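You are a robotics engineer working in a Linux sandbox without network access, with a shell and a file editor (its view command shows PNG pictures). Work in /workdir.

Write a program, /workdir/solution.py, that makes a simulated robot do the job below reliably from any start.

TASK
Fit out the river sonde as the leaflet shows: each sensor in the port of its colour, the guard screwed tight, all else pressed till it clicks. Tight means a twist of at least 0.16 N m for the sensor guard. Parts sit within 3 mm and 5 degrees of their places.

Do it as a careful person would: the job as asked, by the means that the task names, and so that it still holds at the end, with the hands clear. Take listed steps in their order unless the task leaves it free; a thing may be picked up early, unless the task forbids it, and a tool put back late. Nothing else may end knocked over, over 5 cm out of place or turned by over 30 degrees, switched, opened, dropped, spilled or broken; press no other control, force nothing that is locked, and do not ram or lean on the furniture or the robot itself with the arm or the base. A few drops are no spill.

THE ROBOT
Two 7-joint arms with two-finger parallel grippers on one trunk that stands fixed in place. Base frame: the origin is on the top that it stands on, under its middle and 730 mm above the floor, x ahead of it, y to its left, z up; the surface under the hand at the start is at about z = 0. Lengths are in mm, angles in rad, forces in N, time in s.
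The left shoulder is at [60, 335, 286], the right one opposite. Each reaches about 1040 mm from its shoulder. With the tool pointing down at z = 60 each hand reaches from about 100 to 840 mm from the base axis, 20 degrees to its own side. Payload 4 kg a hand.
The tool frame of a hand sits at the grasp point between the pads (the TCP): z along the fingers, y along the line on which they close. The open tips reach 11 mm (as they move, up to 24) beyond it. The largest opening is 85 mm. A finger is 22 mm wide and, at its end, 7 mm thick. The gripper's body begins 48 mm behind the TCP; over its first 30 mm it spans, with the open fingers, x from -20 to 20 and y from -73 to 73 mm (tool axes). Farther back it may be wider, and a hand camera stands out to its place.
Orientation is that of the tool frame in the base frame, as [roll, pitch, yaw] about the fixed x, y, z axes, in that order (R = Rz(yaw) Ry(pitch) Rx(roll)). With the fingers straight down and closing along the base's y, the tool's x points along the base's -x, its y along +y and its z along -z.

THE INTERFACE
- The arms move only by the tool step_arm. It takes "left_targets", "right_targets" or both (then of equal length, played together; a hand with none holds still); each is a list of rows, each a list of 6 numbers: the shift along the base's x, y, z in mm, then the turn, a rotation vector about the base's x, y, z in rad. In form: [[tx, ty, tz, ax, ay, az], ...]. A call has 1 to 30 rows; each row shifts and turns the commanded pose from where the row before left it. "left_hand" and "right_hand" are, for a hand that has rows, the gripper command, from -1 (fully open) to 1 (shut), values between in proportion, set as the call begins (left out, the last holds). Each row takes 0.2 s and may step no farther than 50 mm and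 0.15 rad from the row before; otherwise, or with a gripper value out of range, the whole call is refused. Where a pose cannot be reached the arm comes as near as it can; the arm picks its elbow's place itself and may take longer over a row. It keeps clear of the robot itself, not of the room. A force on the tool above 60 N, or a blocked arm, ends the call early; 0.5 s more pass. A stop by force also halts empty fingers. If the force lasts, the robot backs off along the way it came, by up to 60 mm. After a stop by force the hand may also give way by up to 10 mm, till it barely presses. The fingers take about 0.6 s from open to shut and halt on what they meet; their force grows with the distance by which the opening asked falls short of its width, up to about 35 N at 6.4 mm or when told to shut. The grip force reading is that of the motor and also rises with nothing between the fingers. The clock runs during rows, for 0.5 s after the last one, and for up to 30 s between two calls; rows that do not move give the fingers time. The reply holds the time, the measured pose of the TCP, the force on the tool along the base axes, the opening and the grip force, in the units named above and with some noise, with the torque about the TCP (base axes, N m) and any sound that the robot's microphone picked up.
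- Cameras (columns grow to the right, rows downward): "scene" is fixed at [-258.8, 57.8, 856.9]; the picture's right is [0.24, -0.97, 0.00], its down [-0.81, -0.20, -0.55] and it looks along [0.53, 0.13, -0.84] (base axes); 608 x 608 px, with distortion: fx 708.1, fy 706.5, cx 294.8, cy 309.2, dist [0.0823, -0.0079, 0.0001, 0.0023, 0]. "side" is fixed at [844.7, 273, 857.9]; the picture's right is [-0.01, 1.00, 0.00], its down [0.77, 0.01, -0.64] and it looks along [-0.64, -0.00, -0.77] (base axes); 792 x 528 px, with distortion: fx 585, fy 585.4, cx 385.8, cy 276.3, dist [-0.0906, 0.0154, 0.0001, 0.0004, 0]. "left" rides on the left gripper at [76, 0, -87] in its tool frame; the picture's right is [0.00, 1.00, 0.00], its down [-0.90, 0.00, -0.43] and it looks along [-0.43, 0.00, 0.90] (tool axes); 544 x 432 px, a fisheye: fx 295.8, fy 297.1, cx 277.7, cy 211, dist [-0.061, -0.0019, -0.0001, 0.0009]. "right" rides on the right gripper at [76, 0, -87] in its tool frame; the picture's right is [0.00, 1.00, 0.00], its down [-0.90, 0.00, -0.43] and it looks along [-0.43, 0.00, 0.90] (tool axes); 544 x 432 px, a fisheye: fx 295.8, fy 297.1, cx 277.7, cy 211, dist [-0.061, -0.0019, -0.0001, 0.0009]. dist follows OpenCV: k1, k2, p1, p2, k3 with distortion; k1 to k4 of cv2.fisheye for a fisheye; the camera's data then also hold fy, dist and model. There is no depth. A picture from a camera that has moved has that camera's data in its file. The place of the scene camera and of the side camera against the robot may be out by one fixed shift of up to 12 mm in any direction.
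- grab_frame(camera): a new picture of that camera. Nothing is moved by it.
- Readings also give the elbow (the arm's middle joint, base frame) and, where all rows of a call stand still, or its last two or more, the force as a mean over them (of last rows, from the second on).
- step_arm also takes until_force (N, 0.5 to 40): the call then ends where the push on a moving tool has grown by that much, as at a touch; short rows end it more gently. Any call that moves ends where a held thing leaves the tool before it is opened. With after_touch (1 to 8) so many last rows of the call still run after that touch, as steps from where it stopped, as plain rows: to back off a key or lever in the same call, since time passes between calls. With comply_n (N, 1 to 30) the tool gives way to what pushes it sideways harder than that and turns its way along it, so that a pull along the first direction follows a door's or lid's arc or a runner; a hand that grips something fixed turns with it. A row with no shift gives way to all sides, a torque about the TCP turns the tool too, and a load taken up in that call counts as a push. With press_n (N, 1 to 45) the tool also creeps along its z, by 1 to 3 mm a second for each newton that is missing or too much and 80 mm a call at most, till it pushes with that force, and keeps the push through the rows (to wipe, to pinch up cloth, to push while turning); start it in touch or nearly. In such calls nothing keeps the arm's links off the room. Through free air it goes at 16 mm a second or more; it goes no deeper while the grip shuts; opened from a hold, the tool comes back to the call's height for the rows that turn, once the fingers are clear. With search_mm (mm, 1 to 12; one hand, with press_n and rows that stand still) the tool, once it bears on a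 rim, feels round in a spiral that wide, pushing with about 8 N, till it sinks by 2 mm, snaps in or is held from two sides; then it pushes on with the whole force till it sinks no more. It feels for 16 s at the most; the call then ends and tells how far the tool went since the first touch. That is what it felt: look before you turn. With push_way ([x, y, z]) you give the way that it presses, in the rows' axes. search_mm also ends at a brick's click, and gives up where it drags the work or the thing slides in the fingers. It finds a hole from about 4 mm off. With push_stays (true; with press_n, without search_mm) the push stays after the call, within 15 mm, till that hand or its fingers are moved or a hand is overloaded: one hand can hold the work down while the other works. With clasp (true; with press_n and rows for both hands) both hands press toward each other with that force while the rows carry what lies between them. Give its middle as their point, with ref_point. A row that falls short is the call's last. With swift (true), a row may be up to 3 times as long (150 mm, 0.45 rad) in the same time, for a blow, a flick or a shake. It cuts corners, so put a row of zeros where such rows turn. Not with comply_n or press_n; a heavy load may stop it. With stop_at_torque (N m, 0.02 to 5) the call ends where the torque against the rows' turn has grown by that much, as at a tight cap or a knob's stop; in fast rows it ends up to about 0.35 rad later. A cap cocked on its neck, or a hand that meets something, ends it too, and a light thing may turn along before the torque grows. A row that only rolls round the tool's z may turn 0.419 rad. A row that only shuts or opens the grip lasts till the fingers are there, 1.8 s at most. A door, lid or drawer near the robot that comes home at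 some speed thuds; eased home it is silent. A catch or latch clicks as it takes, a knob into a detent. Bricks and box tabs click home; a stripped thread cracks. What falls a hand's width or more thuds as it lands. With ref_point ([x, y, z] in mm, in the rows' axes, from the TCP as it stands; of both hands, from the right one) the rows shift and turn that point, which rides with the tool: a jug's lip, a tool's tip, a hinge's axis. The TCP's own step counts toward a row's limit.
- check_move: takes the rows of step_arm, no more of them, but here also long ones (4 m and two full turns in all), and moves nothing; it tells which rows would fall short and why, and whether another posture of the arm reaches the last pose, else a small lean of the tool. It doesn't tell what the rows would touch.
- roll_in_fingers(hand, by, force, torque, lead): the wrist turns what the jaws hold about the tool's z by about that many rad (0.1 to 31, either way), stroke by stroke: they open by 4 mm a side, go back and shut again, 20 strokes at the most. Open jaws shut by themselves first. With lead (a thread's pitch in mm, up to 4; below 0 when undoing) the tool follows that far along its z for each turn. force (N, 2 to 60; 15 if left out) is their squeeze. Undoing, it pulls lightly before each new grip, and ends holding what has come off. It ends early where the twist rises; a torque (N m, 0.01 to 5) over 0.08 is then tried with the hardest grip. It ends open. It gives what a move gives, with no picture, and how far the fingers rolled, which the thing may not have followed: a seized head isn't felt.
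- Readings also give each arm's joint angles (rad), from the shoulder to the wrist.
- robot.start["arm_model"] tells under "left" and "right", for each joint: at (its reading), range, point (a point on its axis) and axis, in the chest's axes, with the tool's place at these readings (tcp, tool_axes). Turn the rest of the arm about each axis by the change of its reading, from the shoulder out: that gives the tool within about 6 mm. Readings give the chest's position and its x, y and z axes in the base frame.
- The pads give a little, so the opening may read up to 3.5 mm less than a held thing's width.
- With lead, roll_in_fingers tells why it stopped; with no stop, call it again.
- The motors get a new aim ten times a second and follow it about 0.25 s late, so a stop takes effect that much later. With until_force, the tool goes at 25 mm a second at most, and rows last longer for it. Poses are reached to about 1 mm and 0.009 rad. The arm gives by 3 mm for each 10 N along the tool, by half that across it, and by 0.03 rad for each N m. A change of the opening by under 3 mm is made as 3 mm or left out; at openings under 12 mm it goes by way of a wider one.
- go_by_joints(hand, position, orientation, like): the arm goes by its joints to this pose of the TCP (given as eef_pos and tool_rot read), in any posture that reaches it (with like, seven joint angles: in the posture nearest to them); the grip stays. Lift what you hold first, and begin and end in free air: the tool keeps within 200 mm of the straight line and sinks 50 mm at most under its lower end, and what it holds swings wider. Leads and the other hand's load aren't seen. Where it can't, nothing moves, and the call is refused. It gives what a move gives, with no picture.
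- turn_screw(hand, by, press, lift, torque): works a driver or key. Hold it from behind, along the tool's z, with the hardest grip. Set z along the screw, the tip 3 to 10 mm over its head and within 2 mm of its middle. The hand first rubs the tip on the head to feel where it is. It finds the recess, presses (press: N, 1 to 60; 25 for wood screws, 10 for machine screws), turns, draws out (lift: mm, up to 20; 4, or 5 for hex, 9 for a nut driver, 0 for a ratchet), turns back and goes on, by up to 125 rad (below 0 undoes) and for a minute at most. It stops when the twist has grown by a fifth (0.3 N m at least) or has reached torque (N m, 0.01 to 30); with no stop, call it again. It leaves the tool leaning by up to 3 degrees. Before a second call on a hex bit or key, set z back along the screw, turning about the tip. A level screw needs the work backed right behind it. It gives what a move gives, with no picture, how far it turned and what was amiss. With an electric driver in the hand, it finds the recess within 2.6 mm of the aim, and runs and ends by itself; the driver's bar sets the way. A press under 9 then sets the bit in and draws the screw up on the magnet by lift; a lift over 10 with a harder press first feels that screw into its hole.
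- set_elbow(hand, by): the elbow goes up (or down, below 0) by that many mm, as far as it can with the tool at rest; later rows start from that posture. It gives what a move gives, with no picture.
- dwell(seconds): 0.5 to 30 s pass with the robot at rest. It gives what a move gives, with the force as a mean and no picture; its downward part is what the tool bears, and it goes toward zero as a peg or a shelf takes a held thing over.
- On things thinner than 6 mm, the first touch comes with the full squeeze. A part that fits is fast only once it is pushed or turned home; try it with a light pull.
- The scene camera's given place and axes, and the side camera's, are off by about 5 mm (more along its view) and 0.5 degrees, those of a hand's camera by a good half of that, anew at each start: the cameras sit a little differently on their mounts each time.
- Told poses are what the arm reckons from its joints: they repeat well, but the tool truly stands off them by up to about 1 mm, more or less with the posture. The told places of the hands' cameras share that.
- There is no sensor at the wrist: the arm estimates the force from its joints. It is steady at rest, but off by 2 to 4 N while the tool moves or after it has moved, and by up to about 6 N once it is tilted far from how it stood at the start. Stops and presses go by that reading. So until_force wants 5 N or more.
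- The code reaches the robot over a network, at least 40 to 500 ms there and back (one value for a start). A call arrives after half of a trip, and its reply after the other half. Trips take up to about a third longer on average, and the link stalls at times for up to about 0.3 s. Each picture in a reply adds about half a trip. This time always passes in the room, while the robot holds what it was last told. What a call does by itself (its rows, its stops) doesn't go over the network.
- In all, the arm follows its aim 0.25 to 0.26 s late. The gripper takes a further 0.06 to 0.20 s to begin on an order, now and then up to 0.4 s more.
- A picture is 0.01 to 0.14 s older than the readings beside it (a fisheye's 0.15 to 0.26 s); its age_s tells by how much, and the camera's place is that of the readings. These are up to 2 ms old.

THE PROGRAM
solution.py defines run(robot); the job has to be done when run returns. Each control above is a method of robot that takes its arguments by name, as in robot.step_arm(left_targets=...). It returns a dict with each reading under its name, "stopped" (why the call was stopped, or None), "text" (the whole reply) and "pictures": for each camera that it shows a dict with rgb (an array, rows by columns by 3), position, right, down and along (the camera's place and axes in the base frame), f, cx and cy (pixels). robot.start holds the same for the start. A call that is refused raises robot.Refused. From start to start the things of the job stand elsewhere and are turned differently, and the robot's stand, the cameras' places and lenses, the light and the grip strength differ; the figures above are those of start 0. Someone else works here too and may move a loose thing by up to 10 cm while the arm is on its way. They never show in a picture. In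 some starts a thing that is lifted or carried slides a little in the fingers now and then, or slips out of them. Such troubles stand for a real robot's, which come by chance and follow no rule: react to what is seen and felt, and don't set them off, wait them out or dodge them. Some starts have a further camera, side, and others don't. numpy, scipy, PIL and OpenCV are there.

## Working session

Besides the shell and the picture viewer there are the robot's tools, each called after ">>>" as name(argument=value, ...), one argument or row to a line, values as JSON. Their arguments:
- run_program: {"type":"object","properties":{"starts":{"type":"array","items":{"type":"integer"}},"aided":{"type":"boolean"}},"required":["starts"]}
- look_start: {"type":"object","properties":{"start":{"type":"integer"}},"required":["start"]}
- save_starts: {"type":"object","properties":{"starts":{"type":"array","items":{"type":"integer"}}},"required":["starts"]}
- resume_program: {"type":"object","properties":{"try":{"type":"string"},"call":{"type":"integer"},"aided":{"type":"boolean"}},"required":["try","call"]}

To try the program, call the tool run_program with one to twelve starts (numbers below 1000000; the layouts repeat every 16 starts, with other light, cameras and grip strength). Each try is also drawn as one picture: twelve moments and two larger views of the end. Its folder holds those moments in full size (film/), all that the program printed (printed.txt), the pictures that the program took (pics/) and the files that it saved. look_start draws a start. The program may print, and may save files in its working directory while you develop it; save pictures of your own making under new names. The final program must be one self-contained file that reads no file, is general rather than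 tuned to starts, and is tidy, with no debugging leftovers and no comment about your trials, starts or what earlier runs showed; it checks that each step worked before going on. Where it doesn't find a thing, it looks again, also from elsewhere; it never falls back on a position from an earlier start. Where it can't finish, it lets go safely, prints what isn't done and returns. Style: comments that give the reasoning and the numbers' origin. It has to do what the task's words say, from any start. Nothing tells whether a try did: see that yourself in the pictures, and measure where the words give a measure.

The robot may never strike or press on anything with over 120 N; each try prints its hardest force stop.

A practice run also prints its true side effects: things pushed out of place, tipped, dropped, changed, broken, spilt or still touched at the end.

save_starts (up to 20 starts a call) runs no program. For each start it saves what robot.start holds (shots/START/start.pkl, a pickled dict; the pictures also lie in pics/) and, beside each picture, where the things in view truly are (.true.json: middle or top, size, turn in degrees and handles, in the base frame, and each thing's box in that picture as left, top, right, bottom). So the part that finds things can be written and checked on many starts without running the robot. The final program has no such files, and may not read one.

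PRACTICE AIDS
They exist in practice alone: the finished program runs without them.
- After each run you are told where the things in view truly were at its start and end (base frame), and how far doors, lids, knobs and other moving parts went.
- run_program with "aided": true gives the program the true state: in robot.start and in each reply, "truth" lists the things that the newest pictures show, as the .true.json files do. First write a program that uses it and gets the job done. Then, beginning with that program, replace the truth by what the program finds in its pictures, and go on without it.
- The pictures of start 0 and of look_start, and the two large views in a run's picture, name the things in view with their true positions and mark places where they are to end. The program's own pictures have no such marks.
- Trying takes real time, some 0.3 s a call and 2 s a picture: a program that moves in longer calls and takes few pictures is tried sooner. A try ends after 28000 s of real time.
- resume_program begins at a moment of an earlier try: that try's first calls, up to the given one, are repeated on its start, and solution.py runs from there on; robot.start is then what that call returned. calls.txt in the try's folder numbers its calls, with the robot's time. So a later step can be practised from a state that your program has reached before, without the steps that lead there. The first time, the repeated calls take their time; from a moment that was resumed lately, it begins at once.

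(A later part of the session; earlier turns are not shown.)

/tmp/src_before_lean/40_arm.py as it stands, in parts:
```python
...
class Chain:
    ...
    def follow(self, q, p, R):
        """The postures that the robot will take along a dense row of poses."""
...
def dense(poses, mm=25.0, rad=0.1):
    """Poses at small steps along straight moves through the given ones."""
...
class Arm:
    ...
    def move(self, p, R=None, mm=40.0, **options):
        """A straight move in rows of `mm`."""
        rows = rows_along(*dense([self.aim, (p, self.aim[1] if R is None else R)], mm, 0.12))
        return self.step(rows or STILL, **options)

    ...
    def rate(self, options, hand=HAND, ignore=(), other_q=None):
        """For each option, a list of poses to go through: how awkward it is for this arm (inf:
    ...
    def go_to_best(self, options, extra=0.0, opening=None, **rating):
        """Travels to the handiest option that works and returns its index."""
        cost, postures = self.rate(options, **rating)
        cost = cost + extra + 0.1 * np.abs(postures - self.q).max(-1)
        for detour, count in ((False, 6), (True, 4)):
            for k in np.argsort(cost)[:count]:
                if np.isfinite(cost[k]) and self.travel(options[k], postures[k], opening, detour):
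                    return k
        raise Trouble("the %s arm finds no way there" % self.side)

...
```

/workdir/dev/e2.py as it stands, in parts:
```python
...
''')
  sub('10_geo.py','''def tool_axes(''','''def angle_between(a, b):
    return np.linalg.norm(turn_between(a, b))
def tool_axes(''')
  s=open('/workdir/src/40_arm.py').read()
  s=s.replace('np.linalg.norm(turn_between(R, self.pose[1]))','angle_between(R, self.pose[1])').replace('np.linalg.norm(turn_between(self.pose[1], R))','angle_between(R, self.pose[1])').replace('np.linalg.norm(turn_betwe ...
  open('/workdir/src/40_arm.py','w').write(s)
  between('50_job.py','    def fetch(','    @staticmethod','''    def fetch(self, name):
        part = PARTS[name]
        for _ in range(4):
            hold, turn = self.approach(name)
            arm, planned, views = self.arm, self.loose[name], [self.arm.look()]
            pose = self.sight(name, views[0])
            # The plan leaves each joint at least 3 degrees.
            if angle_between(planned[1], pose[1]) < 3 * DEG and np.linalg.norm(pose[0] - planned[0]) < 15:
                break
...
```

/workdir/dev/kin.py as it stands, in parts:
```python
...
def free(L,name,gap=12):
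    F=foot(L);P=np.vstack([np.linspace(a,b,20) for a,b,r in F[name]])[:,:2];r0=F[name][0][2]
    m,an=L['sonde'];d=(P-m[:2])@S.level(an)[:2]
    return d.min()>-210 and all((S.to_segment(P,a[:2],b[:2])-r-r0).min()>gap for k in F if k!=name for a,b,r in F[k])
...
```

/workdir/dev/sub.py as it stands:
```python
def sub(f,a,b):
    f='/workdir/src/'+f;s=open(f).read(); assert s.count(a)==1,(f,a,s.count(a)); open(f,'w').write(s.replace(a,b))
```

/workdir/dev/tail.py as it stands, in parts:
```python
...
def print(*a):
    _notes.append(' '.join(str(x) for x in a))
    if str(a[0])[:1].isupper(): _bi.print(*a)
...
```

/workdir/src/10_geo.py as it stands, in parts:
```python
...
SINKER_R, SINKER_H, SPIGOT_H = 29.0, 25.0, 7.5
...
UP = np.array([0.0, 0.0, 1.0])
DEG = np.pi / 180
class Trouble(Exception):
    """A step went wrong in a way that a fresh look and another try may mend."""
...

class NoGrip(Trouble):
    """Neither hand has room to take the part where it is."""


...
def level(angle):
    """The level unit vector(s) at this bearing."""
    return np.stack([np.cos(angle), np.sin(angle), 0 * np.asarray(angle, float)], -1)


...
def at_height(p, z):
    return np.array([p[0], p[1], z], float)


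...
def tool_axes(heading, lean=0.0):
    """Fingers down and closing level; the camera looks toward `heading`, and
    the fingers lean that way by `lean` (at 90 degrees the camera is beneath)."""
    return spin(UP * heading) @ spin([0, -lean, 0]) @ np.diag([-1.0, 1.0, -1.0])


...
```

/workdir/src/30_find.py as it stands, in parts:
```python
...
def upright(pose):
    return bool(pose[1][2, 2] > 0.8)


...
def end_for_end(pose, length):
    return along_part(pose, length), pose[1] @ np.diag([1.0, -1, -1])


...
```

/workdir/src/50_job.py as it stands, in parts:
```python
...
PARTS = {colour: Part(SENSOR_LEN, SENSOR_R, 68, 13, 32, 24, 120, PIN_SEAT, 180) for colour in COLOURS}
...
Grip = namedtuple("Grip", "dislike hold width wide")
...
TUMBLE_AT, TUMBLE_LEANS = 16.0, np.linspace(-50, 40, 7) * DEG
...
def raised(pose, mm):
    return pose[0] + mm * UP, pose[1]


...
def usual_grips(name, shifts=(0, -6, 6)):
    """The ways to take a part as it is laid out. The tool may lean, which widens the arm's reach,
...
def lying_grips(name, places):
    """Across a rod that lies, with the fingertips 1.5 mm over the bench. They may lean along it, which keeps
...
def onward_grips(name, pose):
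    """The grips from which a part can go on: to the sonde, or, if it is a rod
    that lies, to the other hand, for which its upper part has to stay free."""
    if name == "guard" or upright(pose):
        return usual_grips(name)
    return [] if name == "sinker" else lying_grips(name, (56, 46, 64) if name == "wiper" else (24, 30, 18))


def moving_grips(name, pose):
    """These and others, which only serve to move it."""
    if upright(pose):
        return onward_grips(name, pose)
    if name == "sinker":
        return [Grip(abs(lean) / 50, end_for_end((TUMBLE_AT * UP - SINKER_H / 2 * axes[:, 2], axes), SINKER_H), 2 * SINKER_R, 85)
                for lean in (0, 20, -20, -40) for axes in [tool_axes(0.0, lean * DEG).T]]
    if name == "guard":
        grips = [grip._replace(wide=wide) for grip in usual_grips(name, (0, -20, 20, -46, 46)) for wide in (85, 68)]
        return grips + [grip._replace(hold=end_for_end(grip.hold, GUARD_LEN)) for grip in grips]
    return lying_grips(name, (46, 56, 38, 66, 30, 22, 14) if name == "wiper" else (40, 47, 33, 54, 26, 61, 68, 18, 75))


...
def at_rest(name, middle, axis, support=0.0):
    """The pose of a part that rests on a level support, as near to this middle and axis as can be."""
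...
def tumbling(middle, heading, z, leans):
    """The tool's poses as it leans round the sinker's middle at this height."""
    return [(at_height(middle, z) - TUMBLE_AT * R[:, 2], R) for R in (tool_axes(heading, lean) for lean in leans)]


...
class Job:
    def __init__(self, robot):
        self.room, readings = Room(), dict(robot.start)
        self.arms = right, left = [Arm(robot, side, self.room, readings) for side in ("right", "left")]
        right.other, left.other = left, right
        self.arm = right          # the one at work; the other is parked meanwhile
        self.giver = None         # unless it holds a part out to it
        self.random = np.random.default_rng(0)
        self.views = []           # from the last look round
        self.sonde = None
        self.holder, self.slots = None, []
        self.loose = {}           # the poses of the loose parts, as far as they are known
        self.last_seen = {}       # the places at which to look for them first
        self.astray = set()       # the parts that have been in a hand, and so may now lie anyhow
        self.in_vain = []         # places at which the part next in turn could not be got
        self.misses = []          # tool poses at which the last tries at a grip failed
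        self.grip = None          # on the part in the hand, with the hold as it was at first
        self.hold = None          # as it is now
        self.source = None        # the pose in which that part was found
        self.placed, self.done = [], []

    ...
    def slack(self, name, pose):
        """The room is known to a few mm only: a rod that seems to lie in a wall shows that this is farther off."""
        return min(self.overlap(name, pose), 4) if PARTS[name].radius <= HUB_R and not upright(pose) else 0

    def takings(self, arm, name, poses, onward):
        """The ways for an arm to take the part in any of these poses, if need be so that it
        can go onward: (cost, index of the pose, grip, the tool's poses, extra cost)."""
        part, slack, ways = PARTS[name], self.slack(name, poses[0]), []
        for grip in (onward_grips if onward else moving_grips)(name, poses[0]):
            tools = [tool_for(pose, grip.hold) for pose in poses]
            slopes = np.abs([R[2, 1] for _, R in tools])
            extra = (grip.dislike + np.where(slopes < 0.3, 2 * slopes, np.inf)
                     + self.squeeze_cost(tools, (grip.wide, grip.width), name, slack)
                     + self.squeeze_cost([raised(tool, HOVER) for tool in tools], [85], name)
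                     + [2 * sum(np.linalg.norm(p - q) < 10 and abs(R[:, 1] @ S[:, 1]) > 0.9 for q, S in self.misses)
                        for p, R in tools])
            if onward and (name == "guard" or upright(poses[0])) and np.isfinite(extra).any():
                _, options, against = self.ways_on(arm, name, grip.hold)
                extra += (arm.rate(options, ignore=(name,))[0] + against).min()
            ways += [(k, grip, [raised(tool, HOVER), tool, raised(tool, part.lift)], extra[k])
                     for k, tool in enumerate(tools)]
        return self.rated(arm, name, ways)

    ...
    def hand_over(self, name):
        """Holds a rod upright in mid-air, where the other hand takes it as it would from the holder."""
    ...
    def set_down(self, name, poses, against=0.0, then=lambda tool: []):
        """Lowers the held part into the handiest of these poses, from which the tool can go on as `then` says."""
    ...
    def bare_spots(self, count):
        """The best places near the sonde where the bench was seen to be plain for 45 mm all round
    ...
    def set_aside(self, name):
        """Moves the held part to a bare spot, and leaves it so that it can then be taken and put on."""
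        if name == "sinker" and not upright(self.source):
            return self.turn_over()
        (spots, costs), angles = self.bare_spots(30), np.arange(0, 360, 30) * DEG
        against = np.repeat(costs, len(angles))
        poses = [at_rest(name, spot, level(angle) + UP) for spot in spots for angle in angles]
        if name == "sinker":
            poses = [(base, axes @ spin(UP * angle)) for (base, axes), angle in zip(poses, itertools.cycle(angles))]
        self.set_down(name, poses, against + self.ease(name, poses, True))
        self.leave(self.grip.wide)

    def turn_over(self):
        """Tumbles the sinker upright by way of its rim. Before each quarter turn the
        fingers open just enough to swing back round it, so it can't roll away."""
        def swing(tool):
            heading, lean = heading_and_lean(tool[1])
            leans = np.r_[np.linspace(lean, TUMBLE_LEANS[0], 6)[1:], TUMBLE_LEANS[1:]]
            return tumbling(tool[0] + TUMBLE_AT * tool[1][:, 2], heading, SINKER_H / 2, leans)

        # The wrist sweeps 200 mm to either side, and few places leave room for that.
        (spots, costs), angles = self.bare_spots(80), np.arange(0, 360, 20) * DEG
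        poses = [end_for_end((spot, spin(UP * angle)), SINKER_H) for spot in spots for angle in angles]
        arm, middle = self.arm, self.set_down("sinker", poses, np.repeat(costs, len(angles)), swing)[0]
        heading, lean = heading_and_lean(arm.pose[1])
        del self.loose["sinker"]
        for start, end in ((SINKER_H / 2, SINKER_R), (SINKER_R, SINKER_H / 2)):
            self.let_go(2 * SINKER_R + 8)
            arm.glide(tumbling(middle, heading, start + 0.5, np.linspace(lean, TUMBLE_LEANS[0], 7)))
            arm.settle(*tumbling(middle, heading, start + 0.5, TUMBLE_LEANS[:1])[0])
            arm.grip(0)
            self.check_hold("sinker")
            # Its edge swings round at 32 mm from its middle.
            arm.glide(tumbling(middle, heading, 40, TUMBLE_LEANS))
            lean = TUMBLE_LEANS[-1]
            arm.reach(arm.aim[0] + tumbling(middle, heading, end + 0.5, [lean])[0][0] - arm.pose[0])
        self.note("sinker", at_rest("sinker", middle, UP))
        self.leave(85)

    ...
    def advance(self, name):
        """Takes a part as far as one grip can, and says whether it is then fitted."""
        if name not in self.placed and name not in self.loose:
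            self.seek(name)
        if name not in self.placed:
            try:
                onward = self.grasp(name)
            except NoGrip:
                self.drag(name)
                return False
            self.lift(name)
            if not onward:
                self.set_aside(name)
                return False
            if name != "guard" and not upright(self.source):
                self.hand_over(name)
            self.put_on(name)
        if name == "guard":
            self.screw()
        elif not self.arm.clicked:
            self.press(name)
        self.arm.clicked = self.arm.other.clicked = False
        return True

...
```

```bash
cd /workdir/dev; cat kin.py; cat k10.py; cat drop.py; cat mkdrop.sh; cat build.sh
```

```text
"""The whole job on a kinematic stand-in, perception stubbed: do the routes exist?"""
import sys,pickle,time,types,numpy as np
sys.path[:0]=['/workdir','/workdir/dev']
import solution as S
from fake import Fake
np.set_printoptions(precision=2,suppress=True,linewidth=170)
LAY=pickle.load(open('/workdir/dev/layouts.pkl','rb'))
for n in (0,8,10):
    b,R=LAY[n]['guard'];LAY[n]['guard']=(b+122*R[:,2],R@np.diag([1.,-1,-1]))
def foot(L):
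    "capsules (a,b,r) of the things"
    m=L['sonde'][0];f,i=L['leaflet'];y=np.cross(S.UP,i);g,R=L['guard']
    return dict(sonde=[(m-20*S.level(L['sonde'][1]+np.pi/2),m+20*S.level(L['sonde'][1]+np.pi/2),60)],leaflet=[(f+d*i-190*y,f+d*i+190*y,25) for d in(22,60,100,140)],
      holder=[(S.slot(L['holder'],0),S.slot(L['holder'],4),26)],guard=[(g+20*R[:,2],g+102*R[:,2],33)],sinker=[(L['sinker'][0],L['sinker'][0],29)],
      trunk=[(np.array([0,0,0.]),np.array([0,0,0.]),65)],cols=[(np.array([60,s,0.]),np.array([60,s,0.]),75) for s in(335,-335)])
def free(L,name,gap=12):
    F=foot(L);P=np.vstack([np.linspace(a,b,20) for a,b,r in F[name]])[:,:2];r0=F[name][0][2]
    m,an=L['sonde'];d=(P-m[:2])@S.level(an)[:2]
    return d.min()>-210 and all((S.to_segment(P,a[:2],b[:2])-r-r0).min()>gap for k in F if k!=name for a,b,r in F[k])
def layout(n):
    L=dict(LAY[n%16])
    if n<16: return L
    g=np.random.default_rng(n)
    for name in g.permutation(['holder','guard','sinker'])[:1 if n<1000 else 3]:
        for _ in range(200):
            M=dict(L);d=g.uniform(30,100)*S.level(g.uniform(0,6.3))
            if name=='holder': M[name]=(L[name][0]+d,L[name][1]+g.uniform(-.3,.3))
            elif name=='sinker': M[name]=(L[name][0]+d,L[name][1])
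            else:
                b,R=L[name];R2=S.spin(S.UP*g.uniform(-3.1,3.1)*(n>=1000))@R;M[name]=(b+61*R[:,2]+d-61*R2[:,2],R2)
            if free(M,name): L=M;break
    return L
import warnings;warnings.simplefilter('ignore')
class V:
    def hide_ball(s,*a): pass
    def __init__(s,p,arm): s.arm=arm;s.tool=arm.pose;s.place=S.in_room(s.tool,arm.camera)[0]
import os
FALL=os.environ.get('FALL','')
_Area=S.Area
class Ar(_Area):
    def layer(s,f,z): return np.ones(s.points.shape[:2],np.float32)
def fallen(job,name,g):
    m=job.sonde[0];P=S.PARTS[name]
    while True:
        c=m+g.normal(0,110,3)+[-20,0,0];an=g.uniform(0,6.3)
        if name=='sinker': pose=S.at_rest(name,c,-S.UP)
        else: pose=S.at_rest(name,c,S.level(an))
        if name!='sinker' and g.random()<float(os.environ.get('WALL',.35)):
            b=job.room.things[g.choice(['holder','plate'])];k=int(g.integers(2)) if b.top<20 else 1;sg=g.choice([-1,1])
            off=np.zeros(3);off[k]=sg*(b.half[k]+P.radius+g.uniform(0,6));off[1-k]=g.uniform(-1,1)*b.half[1-k]
            pose=S.at_rest(name,b.middle+S.spin(S.UP*b.angle)@off,S.level(b.angle+(k==0)*np.pi/2+g.choice([0,np.pi])))
        pts=np.linspace(pose[0],S.along_part(pose,P.length),20)
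        if name in('guard',): pts=pts[4:-4]
        cols=min(np.linalg.norm(pts[:,:2]-[60,s],axis=1).min() for s in(335,-335))
        if job.room.distance(pts,(name,'bench')).min()>=P.radius-.01 and cols>60+P.radius and pts[:,0].min()>20: return pose
def play(n,verbose=False):
    L=layout(n%16 if FALL else n);F=Fake(S,n%16);msgs=[];g=np.random.default_rng(n)
    S.print=lambda *a:(print(*a) if verbose else 0,msgs.append(' '.join(map(str,a))) if str(a[0])[0].isupper() else None)
    S.View=V;S.Area=Ar;S.Job.masked=lambda s,v:v
    S.search_sonde=lambda a:(1,L['sonde']);S.search_leaflet=lambda a,b:(1,L['leaflet']);S.search_holder=lambda a,b:(1,L['holder'])
    S.sort_sensors=lambda a,h:['green','red','blue','yellow']
    S.search_guard=lambda a:(1,L['guard']);S.search_sinker=lambda a:(1,L['sinker']);S.right_way_round=lambda v,p:p
    def cal(arm,v,s): arm.sonde=L['sonde'];return 1
    S.calibrate=cal
    if not hasattr(S.Arm,'_cr'): S.Arm._cr=S.Arm.creep;S.Job._att=S.Job.attempt;S.Job._note=S.Job.note;S.Job._fetch=S.Job.grasp
    true={}
    def note(s,name,pose): true[name]=pose;s._note(name,pose)
    S.Job.note=note
    S.Job.find_fallen=lambda s,name,*a:s.note(name,true[name])
    def sight(s,name,*a):
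        p=s.loose[name]
        if name=='wiper' and S.upright(p) and name in s.astray and not hasattr(s,'spun'): s.spun=1;s.note(name,(p[0],S.spin(S.UP*g.uniform(0,6.3))))
        return s.loose[name]
    S.Job.sight=sight
    S.fit_part=lambda name,views,pose,*a,**k:(1,pose,np.zeros(6))
    S.brush_turn=lambda *a:0
    S.Job.holding=lambda s:True
    def cr(s,p,force=8,mm=5):
        if job.hold is not None and force!=8:
            z=job.base_z()+p[2]-s.aim[0][2];seat=S.PARTS[job.cur].seat
            s.move(job.down_to(max(z,seat)));s.clicked=force>15 and job.cur!='sinker';return z<seat
        if force>30: s.move(s.aim[0]-8*S.UP);s.clicked=True;return True
        if force==6: s.move(s.aim[0]-6*S.UP);arms.append('~');return True
        return s._cr(p,force,mm)
    S.Arm.creep=cr
    def fetch(s,name):
        d=s._fetch(name);arms.append(s.arm.side[0]+('' if d else 'A'));return d
    S.Job.grasp=fetch
    def att(s,name,*a):
        s.cur=name;arms.append(' '+name[:2]+':')
        if FALL and (FALL=='all' or name in FALL):
            s.astray.add(name);p=fallen(s,name,g);s.note(name,p)
            try: s._att(name)
            except S.Trouble:
                arms.append('FAIL'+str((S.along_part(p,S.PARTS[name].length/2)[:2].round().tolist(),round(S.bearing(p[1][:,2])/S.DEG))));del msgs[-11:]
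                s.hold=None;s.arm.hand=S.OPEN_HAND;s.placed.append(name);s.note(name,s.seat(s.arm,name,0))
        else: s._att(name)
    S.Job.attempt=att;arms=[]
    S.Job.guard_height=lambda s,*a:68
    job=S.Job(F);t=time.time()
    try: job.work();ok='ok'
    except S.Trouble as e: ok='FAIL '+str(e)
    return job,F,f"{n} {ok} {''.join(arms)} t={F.r['t']:.0f} jumps={F.jumps} cpu={time.time()-t:.0f} {[m[9:] for m in msgs] or ''}"
def one(n): return play(n)[2]
if __name__=='__main__':
    from multiprocessing import Pool
    ns=[]
    for a in sys.argv[1:]: ns+=list(range(*map(int,a.split(':')))) if ':' in a else [int(a)]
    with Pool(2) as p:
        for r in p.imap(one,ns): print(r[:400],flush=True)
import os;os.environ['FALL']='sinker'
import kin,sys
from kin import S,np
g=S.Arm.go_to_best;tr=S.Arm.travel;rt=S.Arm.route;ra=S.Arm.robot_agrees
def gb(s,options,extra=0.,opening=None,**k):
    if len(options[0])>5:
        c,q=s.rate(options,**k);print('options',len(c),np.isfinite(c).sum(),np.sort(c+extra)[:5],s.side,s.q,s.pose[0]);s.v=1
        for i in np.argsort(c+extra)[:3]: print(options[i][0][0],q[i])
    try: return g(s,options,extra,opening,**k)
    except S.Trouble: sys.exit()
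def r(s,goal,st,then):
    p=rt(s,goal,st,then)
    if hasattr(s,'v'):
        on=s.chain.follow(st[-1],*S.dense([goal]+then))
        print('route',p is not None,None if on is None else s.chain.slack(on).min().round(2))
    return p
def a(s,*x):
    v=ra(s,*x)
    if hasattr(s,'v'): print('agrees',v)
    return v
S.Arm.go_to_best=gb;S.Arm.route=r;S.Arm.robot_agrees=a
print(kin.one(int(sys.argv[1])))

# ---- development only: drops parts once each, somewhere on their way ----
_DROP=DROPLIST
_N={'optical sensor':'yellow','turbidity sensor':'red','pH sensor':'blue','conductivity sensor':'green','sensor wiper':'wiper','sensor guard':'guard','steel sinker':'sinker'}
_put=Job.put_on;_ff=Job.find_fallen
def _put_on(self,name):
    if not hasattr(self,'_g'):
        self._g=np.random.default_rng(int(abs(sum(self.arm.robot.start['left_eef_pos']))*1000+self.views[0].f[0]*100));self._left=list(_DROP)
    if name in self._left:
        self._left.remove(name);arm=self.arm;st=arm.step
        def cut(rows,opening=None,**k):
            n=int(self._g.integers(0,max(len(rows)-1,1))); del arm.step
            if n: st(rows[:n])
            st(rows[n:n+3],opening=PARTS[name].wide); st(STILL*6)
            print("drop",name,n,len(rows),arm.pose[0].round())
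            raise Trouble("dropped "+name)
        arm.step=cut
    try: _put(self,name)
    finally: self.arm.__dict__.pop('step',None)
def _find(self,name,*a):
    _ff(self,name,*a)
    T=[t for t in self.arm.readings.get('truth',[]) if _N.get(t['name'])==name]
    print('truth',name,[(t['centre'],t['yaw'],t['tilt']) for t in T])
Job.put_on=_put_on;Job.find_fallen=_find
class _Over(Exception): pass
_call=Arm.call
def _counted(self,name,**k):
    if len(self.robot.log)>BOUND: raise _Over("too many calls")
    return _call(self,name,**k)
Arm.call=_counted
BOUND=760
#!/bin/bash
# mkdrop.sh name name ...
cd /workdir; L=$(python3 -c "import sys;print(sys.argv[1:])" "$@"); sed "s/DROPLIST/$L/" dev/drop.py > /tmp/drop_x.py; dev/build.sh dev/tail.py /tmp/drop_x.py
#!/bin/bash
# build.sh [extra files]: solution.py from the parts
cd /workdir; cat src/*.py "$@" > solution.py; python3 -m py_compile solution.py
```

```bash
cd /workdir/dev; cat fake.py; cat tail.py
```

```text
"""A kinematic stand-in for the robot, to try routes without the simulator."""
import pickle,numpy as np
from scipy.spatial.transform import Rotation as Rot
class Fake:
    class Refused(Exception): pass
    def __init__(s,S,n):
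        s.S=S; s.start=pickle.load(open(f'/workdir/shots/{n}/start.pkl','rb')); s.r={k:v for k,v in s.start.items() if k!='pictures'}
        s.ch={a:S.Chain(s.start,a) for a in('left','right')}; s.q={a:np.array(s.start[a+'_joint angles']) for a in s.ch}; s.trace=[]; s.jumps=0
    def rep(s,a,dt):
        p,R,_,_=s.ch[a].forward(s.q[a]); s.r['t']+=dt
        s.r.update({a+'_eef_pos':list(p),a+'_tool_rot':list(Rot.from_matrix(R).as_euler('xyz')),a+'_joint angles':list(s.q[a]),'text':'','stopped':None}); return dict(s.r)
    def step_arm(s,**k):
        a='left' if 'left_targets' in k else 'right'; p,R,_,_=s.ch[a].forward(s.q[a])
        for row in k[a+'_targets']:
            assert np.linalg.norm(row[:3])<=50 and np.linalg.norm(row[3:])<=.15
            p=p+row[:3];R=s.S.spin(row[3:])@R
            for _ in range(3): s.q[a],off=s.ch[a].toward(s.q[a],p,R)
            s.trace.append((a,s.q[a]))
        r=s.rep(a,.2*len(k[a+'_targets'])+.7);r[a+'_ft_torque']=[0,0,1]
        if 'stop_at_torque' in k: r['stopped']='x'
        return r
    def go_by_joints(s,hand,position,orientation,like):
        for q in np.linspace(s.q[hand],like,20): s.trace.append((hand,q))
        s.q[hand]=np.array(like); s.jumps+=1; return s.rep(hand,8)
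    def check_move(s,**k): return {'text':'every row is in reach'}
    def grab_frame(s,camera): return {'pictures':{camera:None}}
    def roll_in_fingers(s,hand,**k): r=s.rep(hand,50); r['stopped']='x'; return r

# ---- development only: records every call, and keeps the chatter in a file ----
import pickle as _pk, traceback as _tb, builtins as _bi
_notes=[]
def print(*a):
    _notes.append(' '.join(str(x) for x in a))
    if str(a[0])[:1].isupper(): _bi.print(*a)
class _Rec:
    def __init__(s, r): s._r=r; s.start=r.start; s.Refused=r.Refused; s.log=[('start',{},r.start)]
    def __getattr__(s, n):
        f=getattr(s._r,n)
        def g(**k):
            try: rep=f(**k)
            except s._r.Refused as e:
                s.log.append((n,k,{'refused':str(e)})); raise
            s.log.append((n,k,rep)); _notes.append(len(s.log)-1); return rep
        return g
_run=run
def run(robot):
    r=_Rec(robot)
    try: _run(r)
    except Exception: _bi.print(_tb.format_exc()[-900:])
    finally:
        _pk.dump(r.log,open('log.pkl','wb'))
        i=0
        with open('notes.txt','w') as f:
            for n in _notes:
                if isinstance(n,int): i=n
                else: f.write('%d %s\n'%(i,n))
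```

```bash
cd /workdir/dev; export OMP_NUM_THREADS=1; ./build.sh; time FALL=sinker python3 kin.py 0:32
```

```text
0 ok  ye:r re:l bl:l gr:l wi:r gu:l si:rAr t=469 jumps=2 cpu=18 
1 ok  ye:r re:r bl:r gr:r wi:r gu:l si:lAl t=416 jumps=2 cpu=19 
2 ok  ye:r re:r bl:r gr:r wi:r gu:l si:lAl t=427 jumps=2 cpu=18 
3 ok  ye:r re:r bl:l gr:l wi:l gu:l si:rAr t=455 jumps=3 cpu=21 
4 ok  ye:r re:r bl:r gr:r wi:r gu:l si:rAr t=449 jumps=6 cpu=19 
5 ok  ye:r re:r bl:r gr:r wi:r gu:r si:lAl t=451 jumps=3 cpu=19 
6 ok  ye:r re:l bl:l gr:l wi:l gu:l si:lAl t=445 jumps=3 cpu=20 
7 ok  ye:l re:l bl:l gr:l wi:l gu:l si:lAl t=422 jumps=2 cpu=17 
8 ok  ye:r re:r bl:r gr:r wi:r gu:l si:lAl t=436 jumps=3 cpu=18 
9 ok  ye:r re:r bl:r gr:r wi:r gu:r si:FAIL([115.0, 8.0], -180) t=612 jumps=2 cpu=16 ['the sinker is out of reach', 'the sinker is out of reach', 'the sinker is out of reach', 'the sinker is out of reach', 'the sinker is out of reach']
10 ok  ye:r re:r bl:r gr:l wi:r gu:r si:rAr t=460 jumps=4 cpu=18 
11 ok  ye:r re:r bl:r gr:r wi:r gu:l si:lAl t=416 jumps=2 cpu=17 
12 ok  ye:r re:r bl:r gr:r wi:r gu:l si:lAl t=440 jumps=4 cpu=16 
13 ok  ye:r re:r bl:r gr:r wi:r gu:r si:rAr t=398 jumps=2 cpu=18 
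14 ok  ye:r re:r bl:r gr:r wi:r gu:l si:lAl t=442 jumps=2 cpu=18 
15 ok  ye:r re:r bl:r gr:r wi:r gu:r si:lAl t=408 jumps=2 cpu=17 
16 ok  ye:r re:l bl:l gr:l wi:r gu:l si:rAr t=468 jumps=2 cpu=17 
17 ok  ye:r re:r bl:r gr:r wi:r gu:l si:lAl t=430 jumps=2 cpu=16 
18 ok  ye:r re:r bl:r gr:r wi:r gu:l si:lAl t=425 jumps=2 cpu=17 
19 ok  ye:r re:r bl:l gr:l wi:l gu:l si:lAlAlAlAlAlAlAlAlAlAlAlAlAlAlAlAFAIL([159.0, -12.0], -180) t=725 jumps=3 cpu=127 ['the left arm finds no way there', 'the left arm finds no way there', 'the left arm finds no way there', 'the left arm finds no way there', 'the left arm finds no way there']
20 ok  ye:r re:r bl:r gr:r wi:r gu:l si:rArArArArArArArArArArArArArArArAFAIL([189.0, 182.0], -180) t=722 jumps=3 cpu=195 ['the right arm finds no way there', 'the right arm finds no way there', 'the right arm finds no way there', 'the right arm finds no way there', 'the right arm finds no way there']
21 ok  ye:r re:r bl:r gr:r wi:r gu:r si:rArArArArArArArArArArArArArArArAFAIL([242.0, 246.0], -180) t=730 jumps=3 cpu=188 ['the right arm finds no way there', 'the right arm finds no way there', 'the right arm finds no way there', 'the right arm finds no way there', 'the right arm finds no way there']
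22 ok  ye:r re:l bl:l gr:l wi:l gu:l si:lAl t=455 jumps=3 cpu=20 
23 ok  ye:l re:l bl:l gr:l wi:l gu:l si:lAl t=420 jumps=2 cpu=21 
24 ok  ye:r re:r bl:r gr:r wi:r gu:l si:lAl t=423 jumps=3 cpu=21 
25 ok  ye:r re:r bl:r gr:r wi:r gu:r si:rAr t=418 jumps=2 cpu=20 
26 ok  ye:r re:r bl:r gr:l wi:r gu:r si:lAl t=467 jumps=3 cpu=20 
27 ok  ye:r re:r bl:r gr:r wi:r gu:l si:lAl t=425 jumps=2 cpu=24 
28 ok  ye:r re:r bl:r gr:r wi:r gu:l si:rAr t=448 jumps=5 cpu=19 
29 ok  ye:r re:r bl:r gr:r wi:r gu:r si:lAl t=409 jumps=2 cpu=22 
30 ok  ye:r re:r bl:r gr:r wi:r gu:l si:rAr t=476 jumps=2 cpu=26 
31 ok  ye:r re:r bl:r gr:r wi:r gu:r si:rAr t=422 jumps=3 cpu=22 
real	9m0.834s
user	17m2.058s
sys	0m32.102s
```

```bash
cd /workdir/dev; export OMP_NUM_THREADS=1; (python3 k10.py 19 | head -40) > /tmp/a19 & (python3 k10.py 21 | head -40) > /tmp/a21; wait; cat /tmp/a19 /tmp/a21
```

```text
options 1440 2 [3.78 3.84  inf  inf  inf] left [ 0.88  0.41 -0.53  2.04  0.3   0.77 -1.59] [159.3  -11.65 138.5 ]
[208.   11.  138.5] [ 0.45  0.53 -0.94  2.04  0.57  0.85  0.72]
[400.  203.  138.5] [ 1.05  0.49  0.95  2.06 -0.53  0.86 -0.84]
[-32.  203.  138.5] [ 2.19 -0.05  0.    2.59  0.    0.61 -2.54]
route False 0.36
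route False 0.36
route False None
route False 0.36
route False 0.36
route False 0.36
route False 0.36
route False None
route False None
route False None
route False None
options 1440 18 [2.83 2.97 2.99 3.04 3.07] right [ 1.37  0.84  0.24  1.12 -0.19  1.19 -1.4 ] [242.47 246.17 138.5 ]
[ 259.  -124.   138.5] [-0.06  0.46 -1.12  2.23  0.59  0.79  0.98]
[ 403.  -220.   138.5] [ 1.01  0.48  0.96  2.07 -0.53  0.86 -0.79]
[ 355.  -172.   138.5] [ 0.49  0.31  0.    2.12 -0.    0.71  1.61]
route False 0.33
route False None
route False None
route False None
route False None
route False None
route False 0.33
route False 0.33
route False 0.33
route False 0.33
route False None
route False None
route False None
route False None
route False None
route False None
route False None
route False None
route False None
route False None
route False None
route False None
```

```bash
cd /workdir/dev; cat > k12.py <<'EOF'
"""per layout and arm: how many turn-over options are there really?"""
import os;os.environ['FALL']='sinker'
import kin,sys,pickle
from kin import S,np
from multiprocessing import Pool
class Done(Exception): pass
def to(self):
    out=[]
    self.arm.move(S.at_height(self.arm.aim[0],300))
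    for arm in self.arms:
        self.arm=arm
        spots,costs=self.bare_spots(int(os.environ.get('N',80)));angles=np.arange(0,360,int(os.environ.get('A',20)))*S.DEG
        opts=[]
        for sp in spots:
            for a in angles:
                L=S.TUMBLE_LEANS
                t=S.tumbling(sp,a,12.5,np.r_[0,np.linspace(0,L[0],6)[1:],L[1:]])
                opts.append([S.raised(t[0],110)]+t)
        c,q=arm.rate(opts)
        fin=np.where(np.isfinite(c))[0];good=[]
        for k in fin:
            on=arm.chain.follow(q[k],*S.dense(opts[k]))
            if on is not None and arm.chain.slack(on).min()>.03: good.append(k)
        g0=[k for k in good if abs(q[k][2])<.05]
        out.append(f"{arm.side} finite {len(fin)} follow {len(good)} swivel0 {len(g0)} best {np.sort((c+np.repeat(costs,len(angles)))[g0])[:3].round(1)}")
    raise Done(' | '.join(out))
S.Job.turn_over=to
def one(n):
    try: return kin.one(n)
    except Done as e: return f"{n} {e}"
if __name__=='__main__':
    with Pool(2) as p:
        for r in p.imap(one,list(range(16))): print(r,flush=True)
EOF
export OMP_NUM_THREADS=1; time python3 k12.py
```

```text
0 right finite 10 follow 7 swivel0 0 best [] | left finite 96 follow 58 swivel0 41 best [1.8 2.2 2.2]
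1 right finite 50 follow 18 swivel0 6 best [2.7 2.8 2.8] | left finite 87 follow 59 swivel0 33 best [1.8 2.2 2.2]
2 right finite 4 follow 3 swivel0 0 best [] | left finite 46 follow 32 swivel0 8 best [2.2 2.2 2.4]
3 right finite 25 follow 19 swivel0 4 best [2.  2.2 3.3] | left finite 2 follow 1 swivel0 0 best []
4 right finite 38 follow 6 swivel0 0 best [] | left finite 122 follow 82 swivel0 54 best [1.7 1.7 2. ]
5 right finite 18 follow 2 swivel0 0 best [] | left finite 62 follow 46 swivel0 21 best [1.9 1.9 1.9]
6 right finite 11 follow 8 swivel0 0 best [] | left finite 140 follow 60 swivel0 42 best [2.1 2.1 2.2]
7 right finite 95 follow 35 swivel0 16 best [2.3 2.3 2.4] | left finite 125 follow 91 swivel0 65 best [1.7 1.7 2. ]
8 right finite 5 follow 4 swivel0 0 best [] | left finite 113 follow 54 swivel0 41 best [2.1 2.1 2.2]
9 ok  ye:r re:r bl:r gr:r wi:r gu:r si:FAIL([115.0, 8.0], -180) t=612 jumps=2 cpu=16 ['the sinker is out of reach', 'the sinker is out of reach', 'the sinker is out of reach', 'the sinker is out of reach', 'the sinker is out of reach']
10 right finite 17 follow 5 swivel0 2 best [4.9 5. ] | left finite 56 follow 41 swivel0 14 best [1.7 2.  2. ]
11 right finite 53 follow 18 swivel0 4 best [2.8 2.8 2.8] | left finite 101 follow 62 swivel0 33 best [1.8 2.2 2.2]
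12 right finite 5 follow 4 swivel0 0 best [] | left finite 41 follow 22 swivel0 5 best [2.6 2.7 2.8]
13 right finite 63 follow 17 swivel0 8 best [2.1 2.4 2.5] | left finite 130 follow 86 swivel0 59 best [1.7 1.7 2. ]
14 right finite 4 follow 1 swivel0 0 best [] | left finite 30 follow 20 swivel0 4 best [2.7 2.7 2.9]
15 right finite 22 follow 16 swivel0 8 best [2.5 2.8 2.8] | left finite 48 follow 38 swivel0 15 best [1.8 2.2 2.2]
real	2m47.441s
user	5m15.359s
sys	0m11.969s
```

```bash
cd /workdir/dev; cat sub.py e2.py | head -40; cat > /tmp/ed.py <<'EOF'
import sys; sys.path.insert(0,'/workdir/dev')
from sub import sub
F='50_job.py'
sub(F,'''    """The grips from which a part can go on: to the sonde, or, if it is a rod
    that lies, to the other hand, for which its upper part has to stay free."""
    if name == "guard" or upright(pose):
        return usual_grips(name)
    return [] if name == "sinker" else lying_grips(name, (56, 46, 64) if name == "wiper" else (24, 30, 18))
''','''    """The grips from which a part can go on to the sonde. A sinker that is upside down has to be turned
    over first, and a rod that lies goes to the other hand, for which its upper part has to stay free."""
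    if name == "guard" or upright(pose):
        return usual_grips(name)
    if name == "sinker":
        return [Grip(abs(lean) / 50, end_for_end((TUMBLE_AT * UP - SINKER_H / 2 * axes[:, 2], axes), SINKER_H), 2 * SINKER_R, 85)
                for lean in (0, 20, -20, -40) for axes in [tool_axes(0.0, lean * DEG).T]]
    return lying_grips(name, (56, 46, 64) if name == "wiper" else (24, 30, 18))
''')
sub(F,'''    if upright(pose):
        return onward_grips(name, pose)
    if name == "sinker":
        return [Grip(abs(lean) / 50, end_for_end((TUMBLE_AT * UP - SINKER_H / 2 * axes[:, 2], axes), SINKER_H), 2 * SINKER_R, 85)
                for lean in (0, 20, -20, -40) for axes in [tool_axes(0.0, lean * DEG).T]]
    if name == "guard":
        grips =''','''    if upright(pose) or name == "sinker":
        return onward_grips(name, pose)
    if name == "guard":
        grips =''')
sub(F,'''        self.random = np.random''','''        self.cramped = None       # the arm that last had no room to turn the sinker over
        self.random = np.random''')
sub(F,'''        part, slack, ways = PARTS[name], self.slack(name, poses[0]), []
        for grip in (onward_grips''','''        if onward and arm is self.cramped and not upright(poses[0]):
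            return []
        slack, ways = self.slack(name, poses[0]), []
        for grip in (onward_grips''')
sub(F,"raised(tool, part.lift)], extra[k])","raised(tool, PARTS[name].lift)], extra[k])")
sub(F,'''        if name == "sinker" and not upright(self.source):
            return self.turn_over()
        (spots, costs), angles = self.bare_spots(30), np.arange(0, 360, 30) * DEG
        against = np.repeat(costs, len(angles))
        poses = [at_rest(name, spot, level(angle) + UP) for spot in spots for angle in angles]
''','''        (spots, costs), angles = self.bare_spots(30), np.arange(0, 360, 30) * DEG
        against = np.repeat(costs, len(angles))
        poses = [at_rest(name, spot, level(angle) + self.source[1][2, 2] * UP) for spot in spots for angle in angles]
''')
sub(F,'''        arm, middle = self.arm, self.set_down("sinker", poses, np.repeat(costs, len(angles)), swing)[0]
        heading, lean''','''        try:
            arm, middle = self.arm, self.set_down("sinker", poses, np.repeat(costs, len(angles)), swing)[0]
        except NoWay:
            self.cramped = self.arm
            return self.set_aside("sinker")
        heading, lean''')
sub(F,'''            if name != "guard" and not upright(self.source):
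                self.hand_over(name)
''','''            if name == "sinker" and not upright(self.source):
                self.turn_over()
                return False
            if name != "guard" and not upright(self.source):
                self.hand_over(name)
''')
sub('40_arm.py','''        raise Trouble("the %s arm finds no way there" % self.side)''','''        raise NoWay("the %s arm finds no way there" % self.side)''')
sub('10_geo.py','''class NoGrip(Trouble):''','''class NoWay(Trouble):
    """An arm has no safe route to any of the poses offered."""


class NoGrip(Trouble):''')
EOF
python3 /tmp/ed.py; ./build.sh; export OMP_NUM_THREADS=1; time FALL=sinker python3 kin.py 19 20 21 4 3 35 37 36
```

```text
def sub(f,a,b):
    f='/workdir/src/'+f;s=open(f).read(); assert s.count(a)==1,(f,a,s.count(a)); open(f,'w').write(s.replace(a,b))
from sub import sub
import re
def between(f,a,b,new):
    f='/workdir/src/'+f;s=open(f).read();i=s.index(a);j=s.index(b,i) if b else len(s);open(f,'w').write(s[:i]+new+s[j:])
if __name__=='__main__':
  sub('20_view.py','reaches=(6, 3, 2), start=None):','reaches):')
  sub('20_view.py','x = np.zeros(len(spread)) if start is None else np.asarray(start, float)','x = np.zeros(len(spread))')
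  between('30_find.py','def fit_part(','def calibrate','''def turned(pose, pivot, turn):
    return pivot + spin(turn) @ (pose[0] - pivot), spin(turn) @ pose[1]


def fit_part(name, views, pose, pivot, axes, spread, free, reaches=(8, 4, 2)):
    """Fits a pose that may shift along the given axes and turn round them at the pivot."""
    def moved(x):
        base, part_axes = turned(pose, pivot, axes @ x[3:])
        return base + axes @ x[:3], part_axes

    x, share = fit(lambda x: [o for view in views for o in outlines_of(name, view, moved(x), free)], spread, reaches)
    return share, moved(x), x


''')
  sub('10_geo.py','''def tool_axes(''','''def angle_between(a, b):
    return np.linalg.norm(turn_between(a, b))


def tool_axes(''')
  s=open('/workdir/src/40_arm.py').read()
  s=s.replace('np.linalg.norm(turn_between(R, self.pose[1]))','angle_between(R, self.pose[1])').replace('np.linalg.norm(turn_between(self.pose[1], R))','angle_between(R, self.pose[1])').replace('np.linalg.norm(turn_between(R[keep[-1]], R[k + 1]))','angle_between(R[keep[-1]], R[k + 1])')
  open('/workdir/src/40_arm.py','w').write(s)
  between('50_job.py','    def fetch(','    @staticmethod','''    def fetch(self, name):
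        part = PARTS[name]
        for _ in range(4):
            hold, turn = self.approach(name)
            arm, planned, views = self.arm, self.loose[name], [self.arm.look()]
            pose = self.sight(name, views[0])
            # The plan leaves each joint at least 3 degrees.
            if angle_between(planned[1], pose[1]) < 3 * DEG and np.linalg.norm(pose[0] - planned[0]) < 15:
19 ok  ye:r re:r bl:l gr:l wi:l gu:l si:lrr t=496 jumps=5 cpu=29 
20 ok  ye:r re:r bl:r gr:r wi:r gu:l si:rll t=474 jumps=3 cpu=29 
21 ok  ye:r re:r bl:r gr:r wi:r gu:r si:rll t=497 jumps=4 cpu=30 
4 ok  ye:r re:r bl:r gr:r wi:r gu:l si:rr t=449 jumps=6 cpu=18 
3 ok  ye:r re:r bl:l gr:l wi:l gu:l si:rr t=455 jumps=3 cpu=19 
35 ok  ye:r re:r bl:l gr:l wi:l gu:l si:llArr t=515 jumps=3 cpu=35 
37 ok  ye:r re:r bl:r gr:r wi:r gu:r si:rr t=447 jumps=4 cpu=17 
36 ok  ye:r re:r bl:r gr:r wi:r gu:l si:ll t=424 jumps=2 cpu=18 
real	1m41.356s
user	3m8.330s
sys	0m5.180s
```

```bash
cd /workdir; dev/mkdrop.sh green wiper sinker; tail -5 solution.py
```

```text
def _counted(self,name,**k):
    if len(self.robot.log)>BOUND: raise _Over("too many calls")
    return _call(self,name,**k)
Arm.call=_counted
BOUND=760
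```

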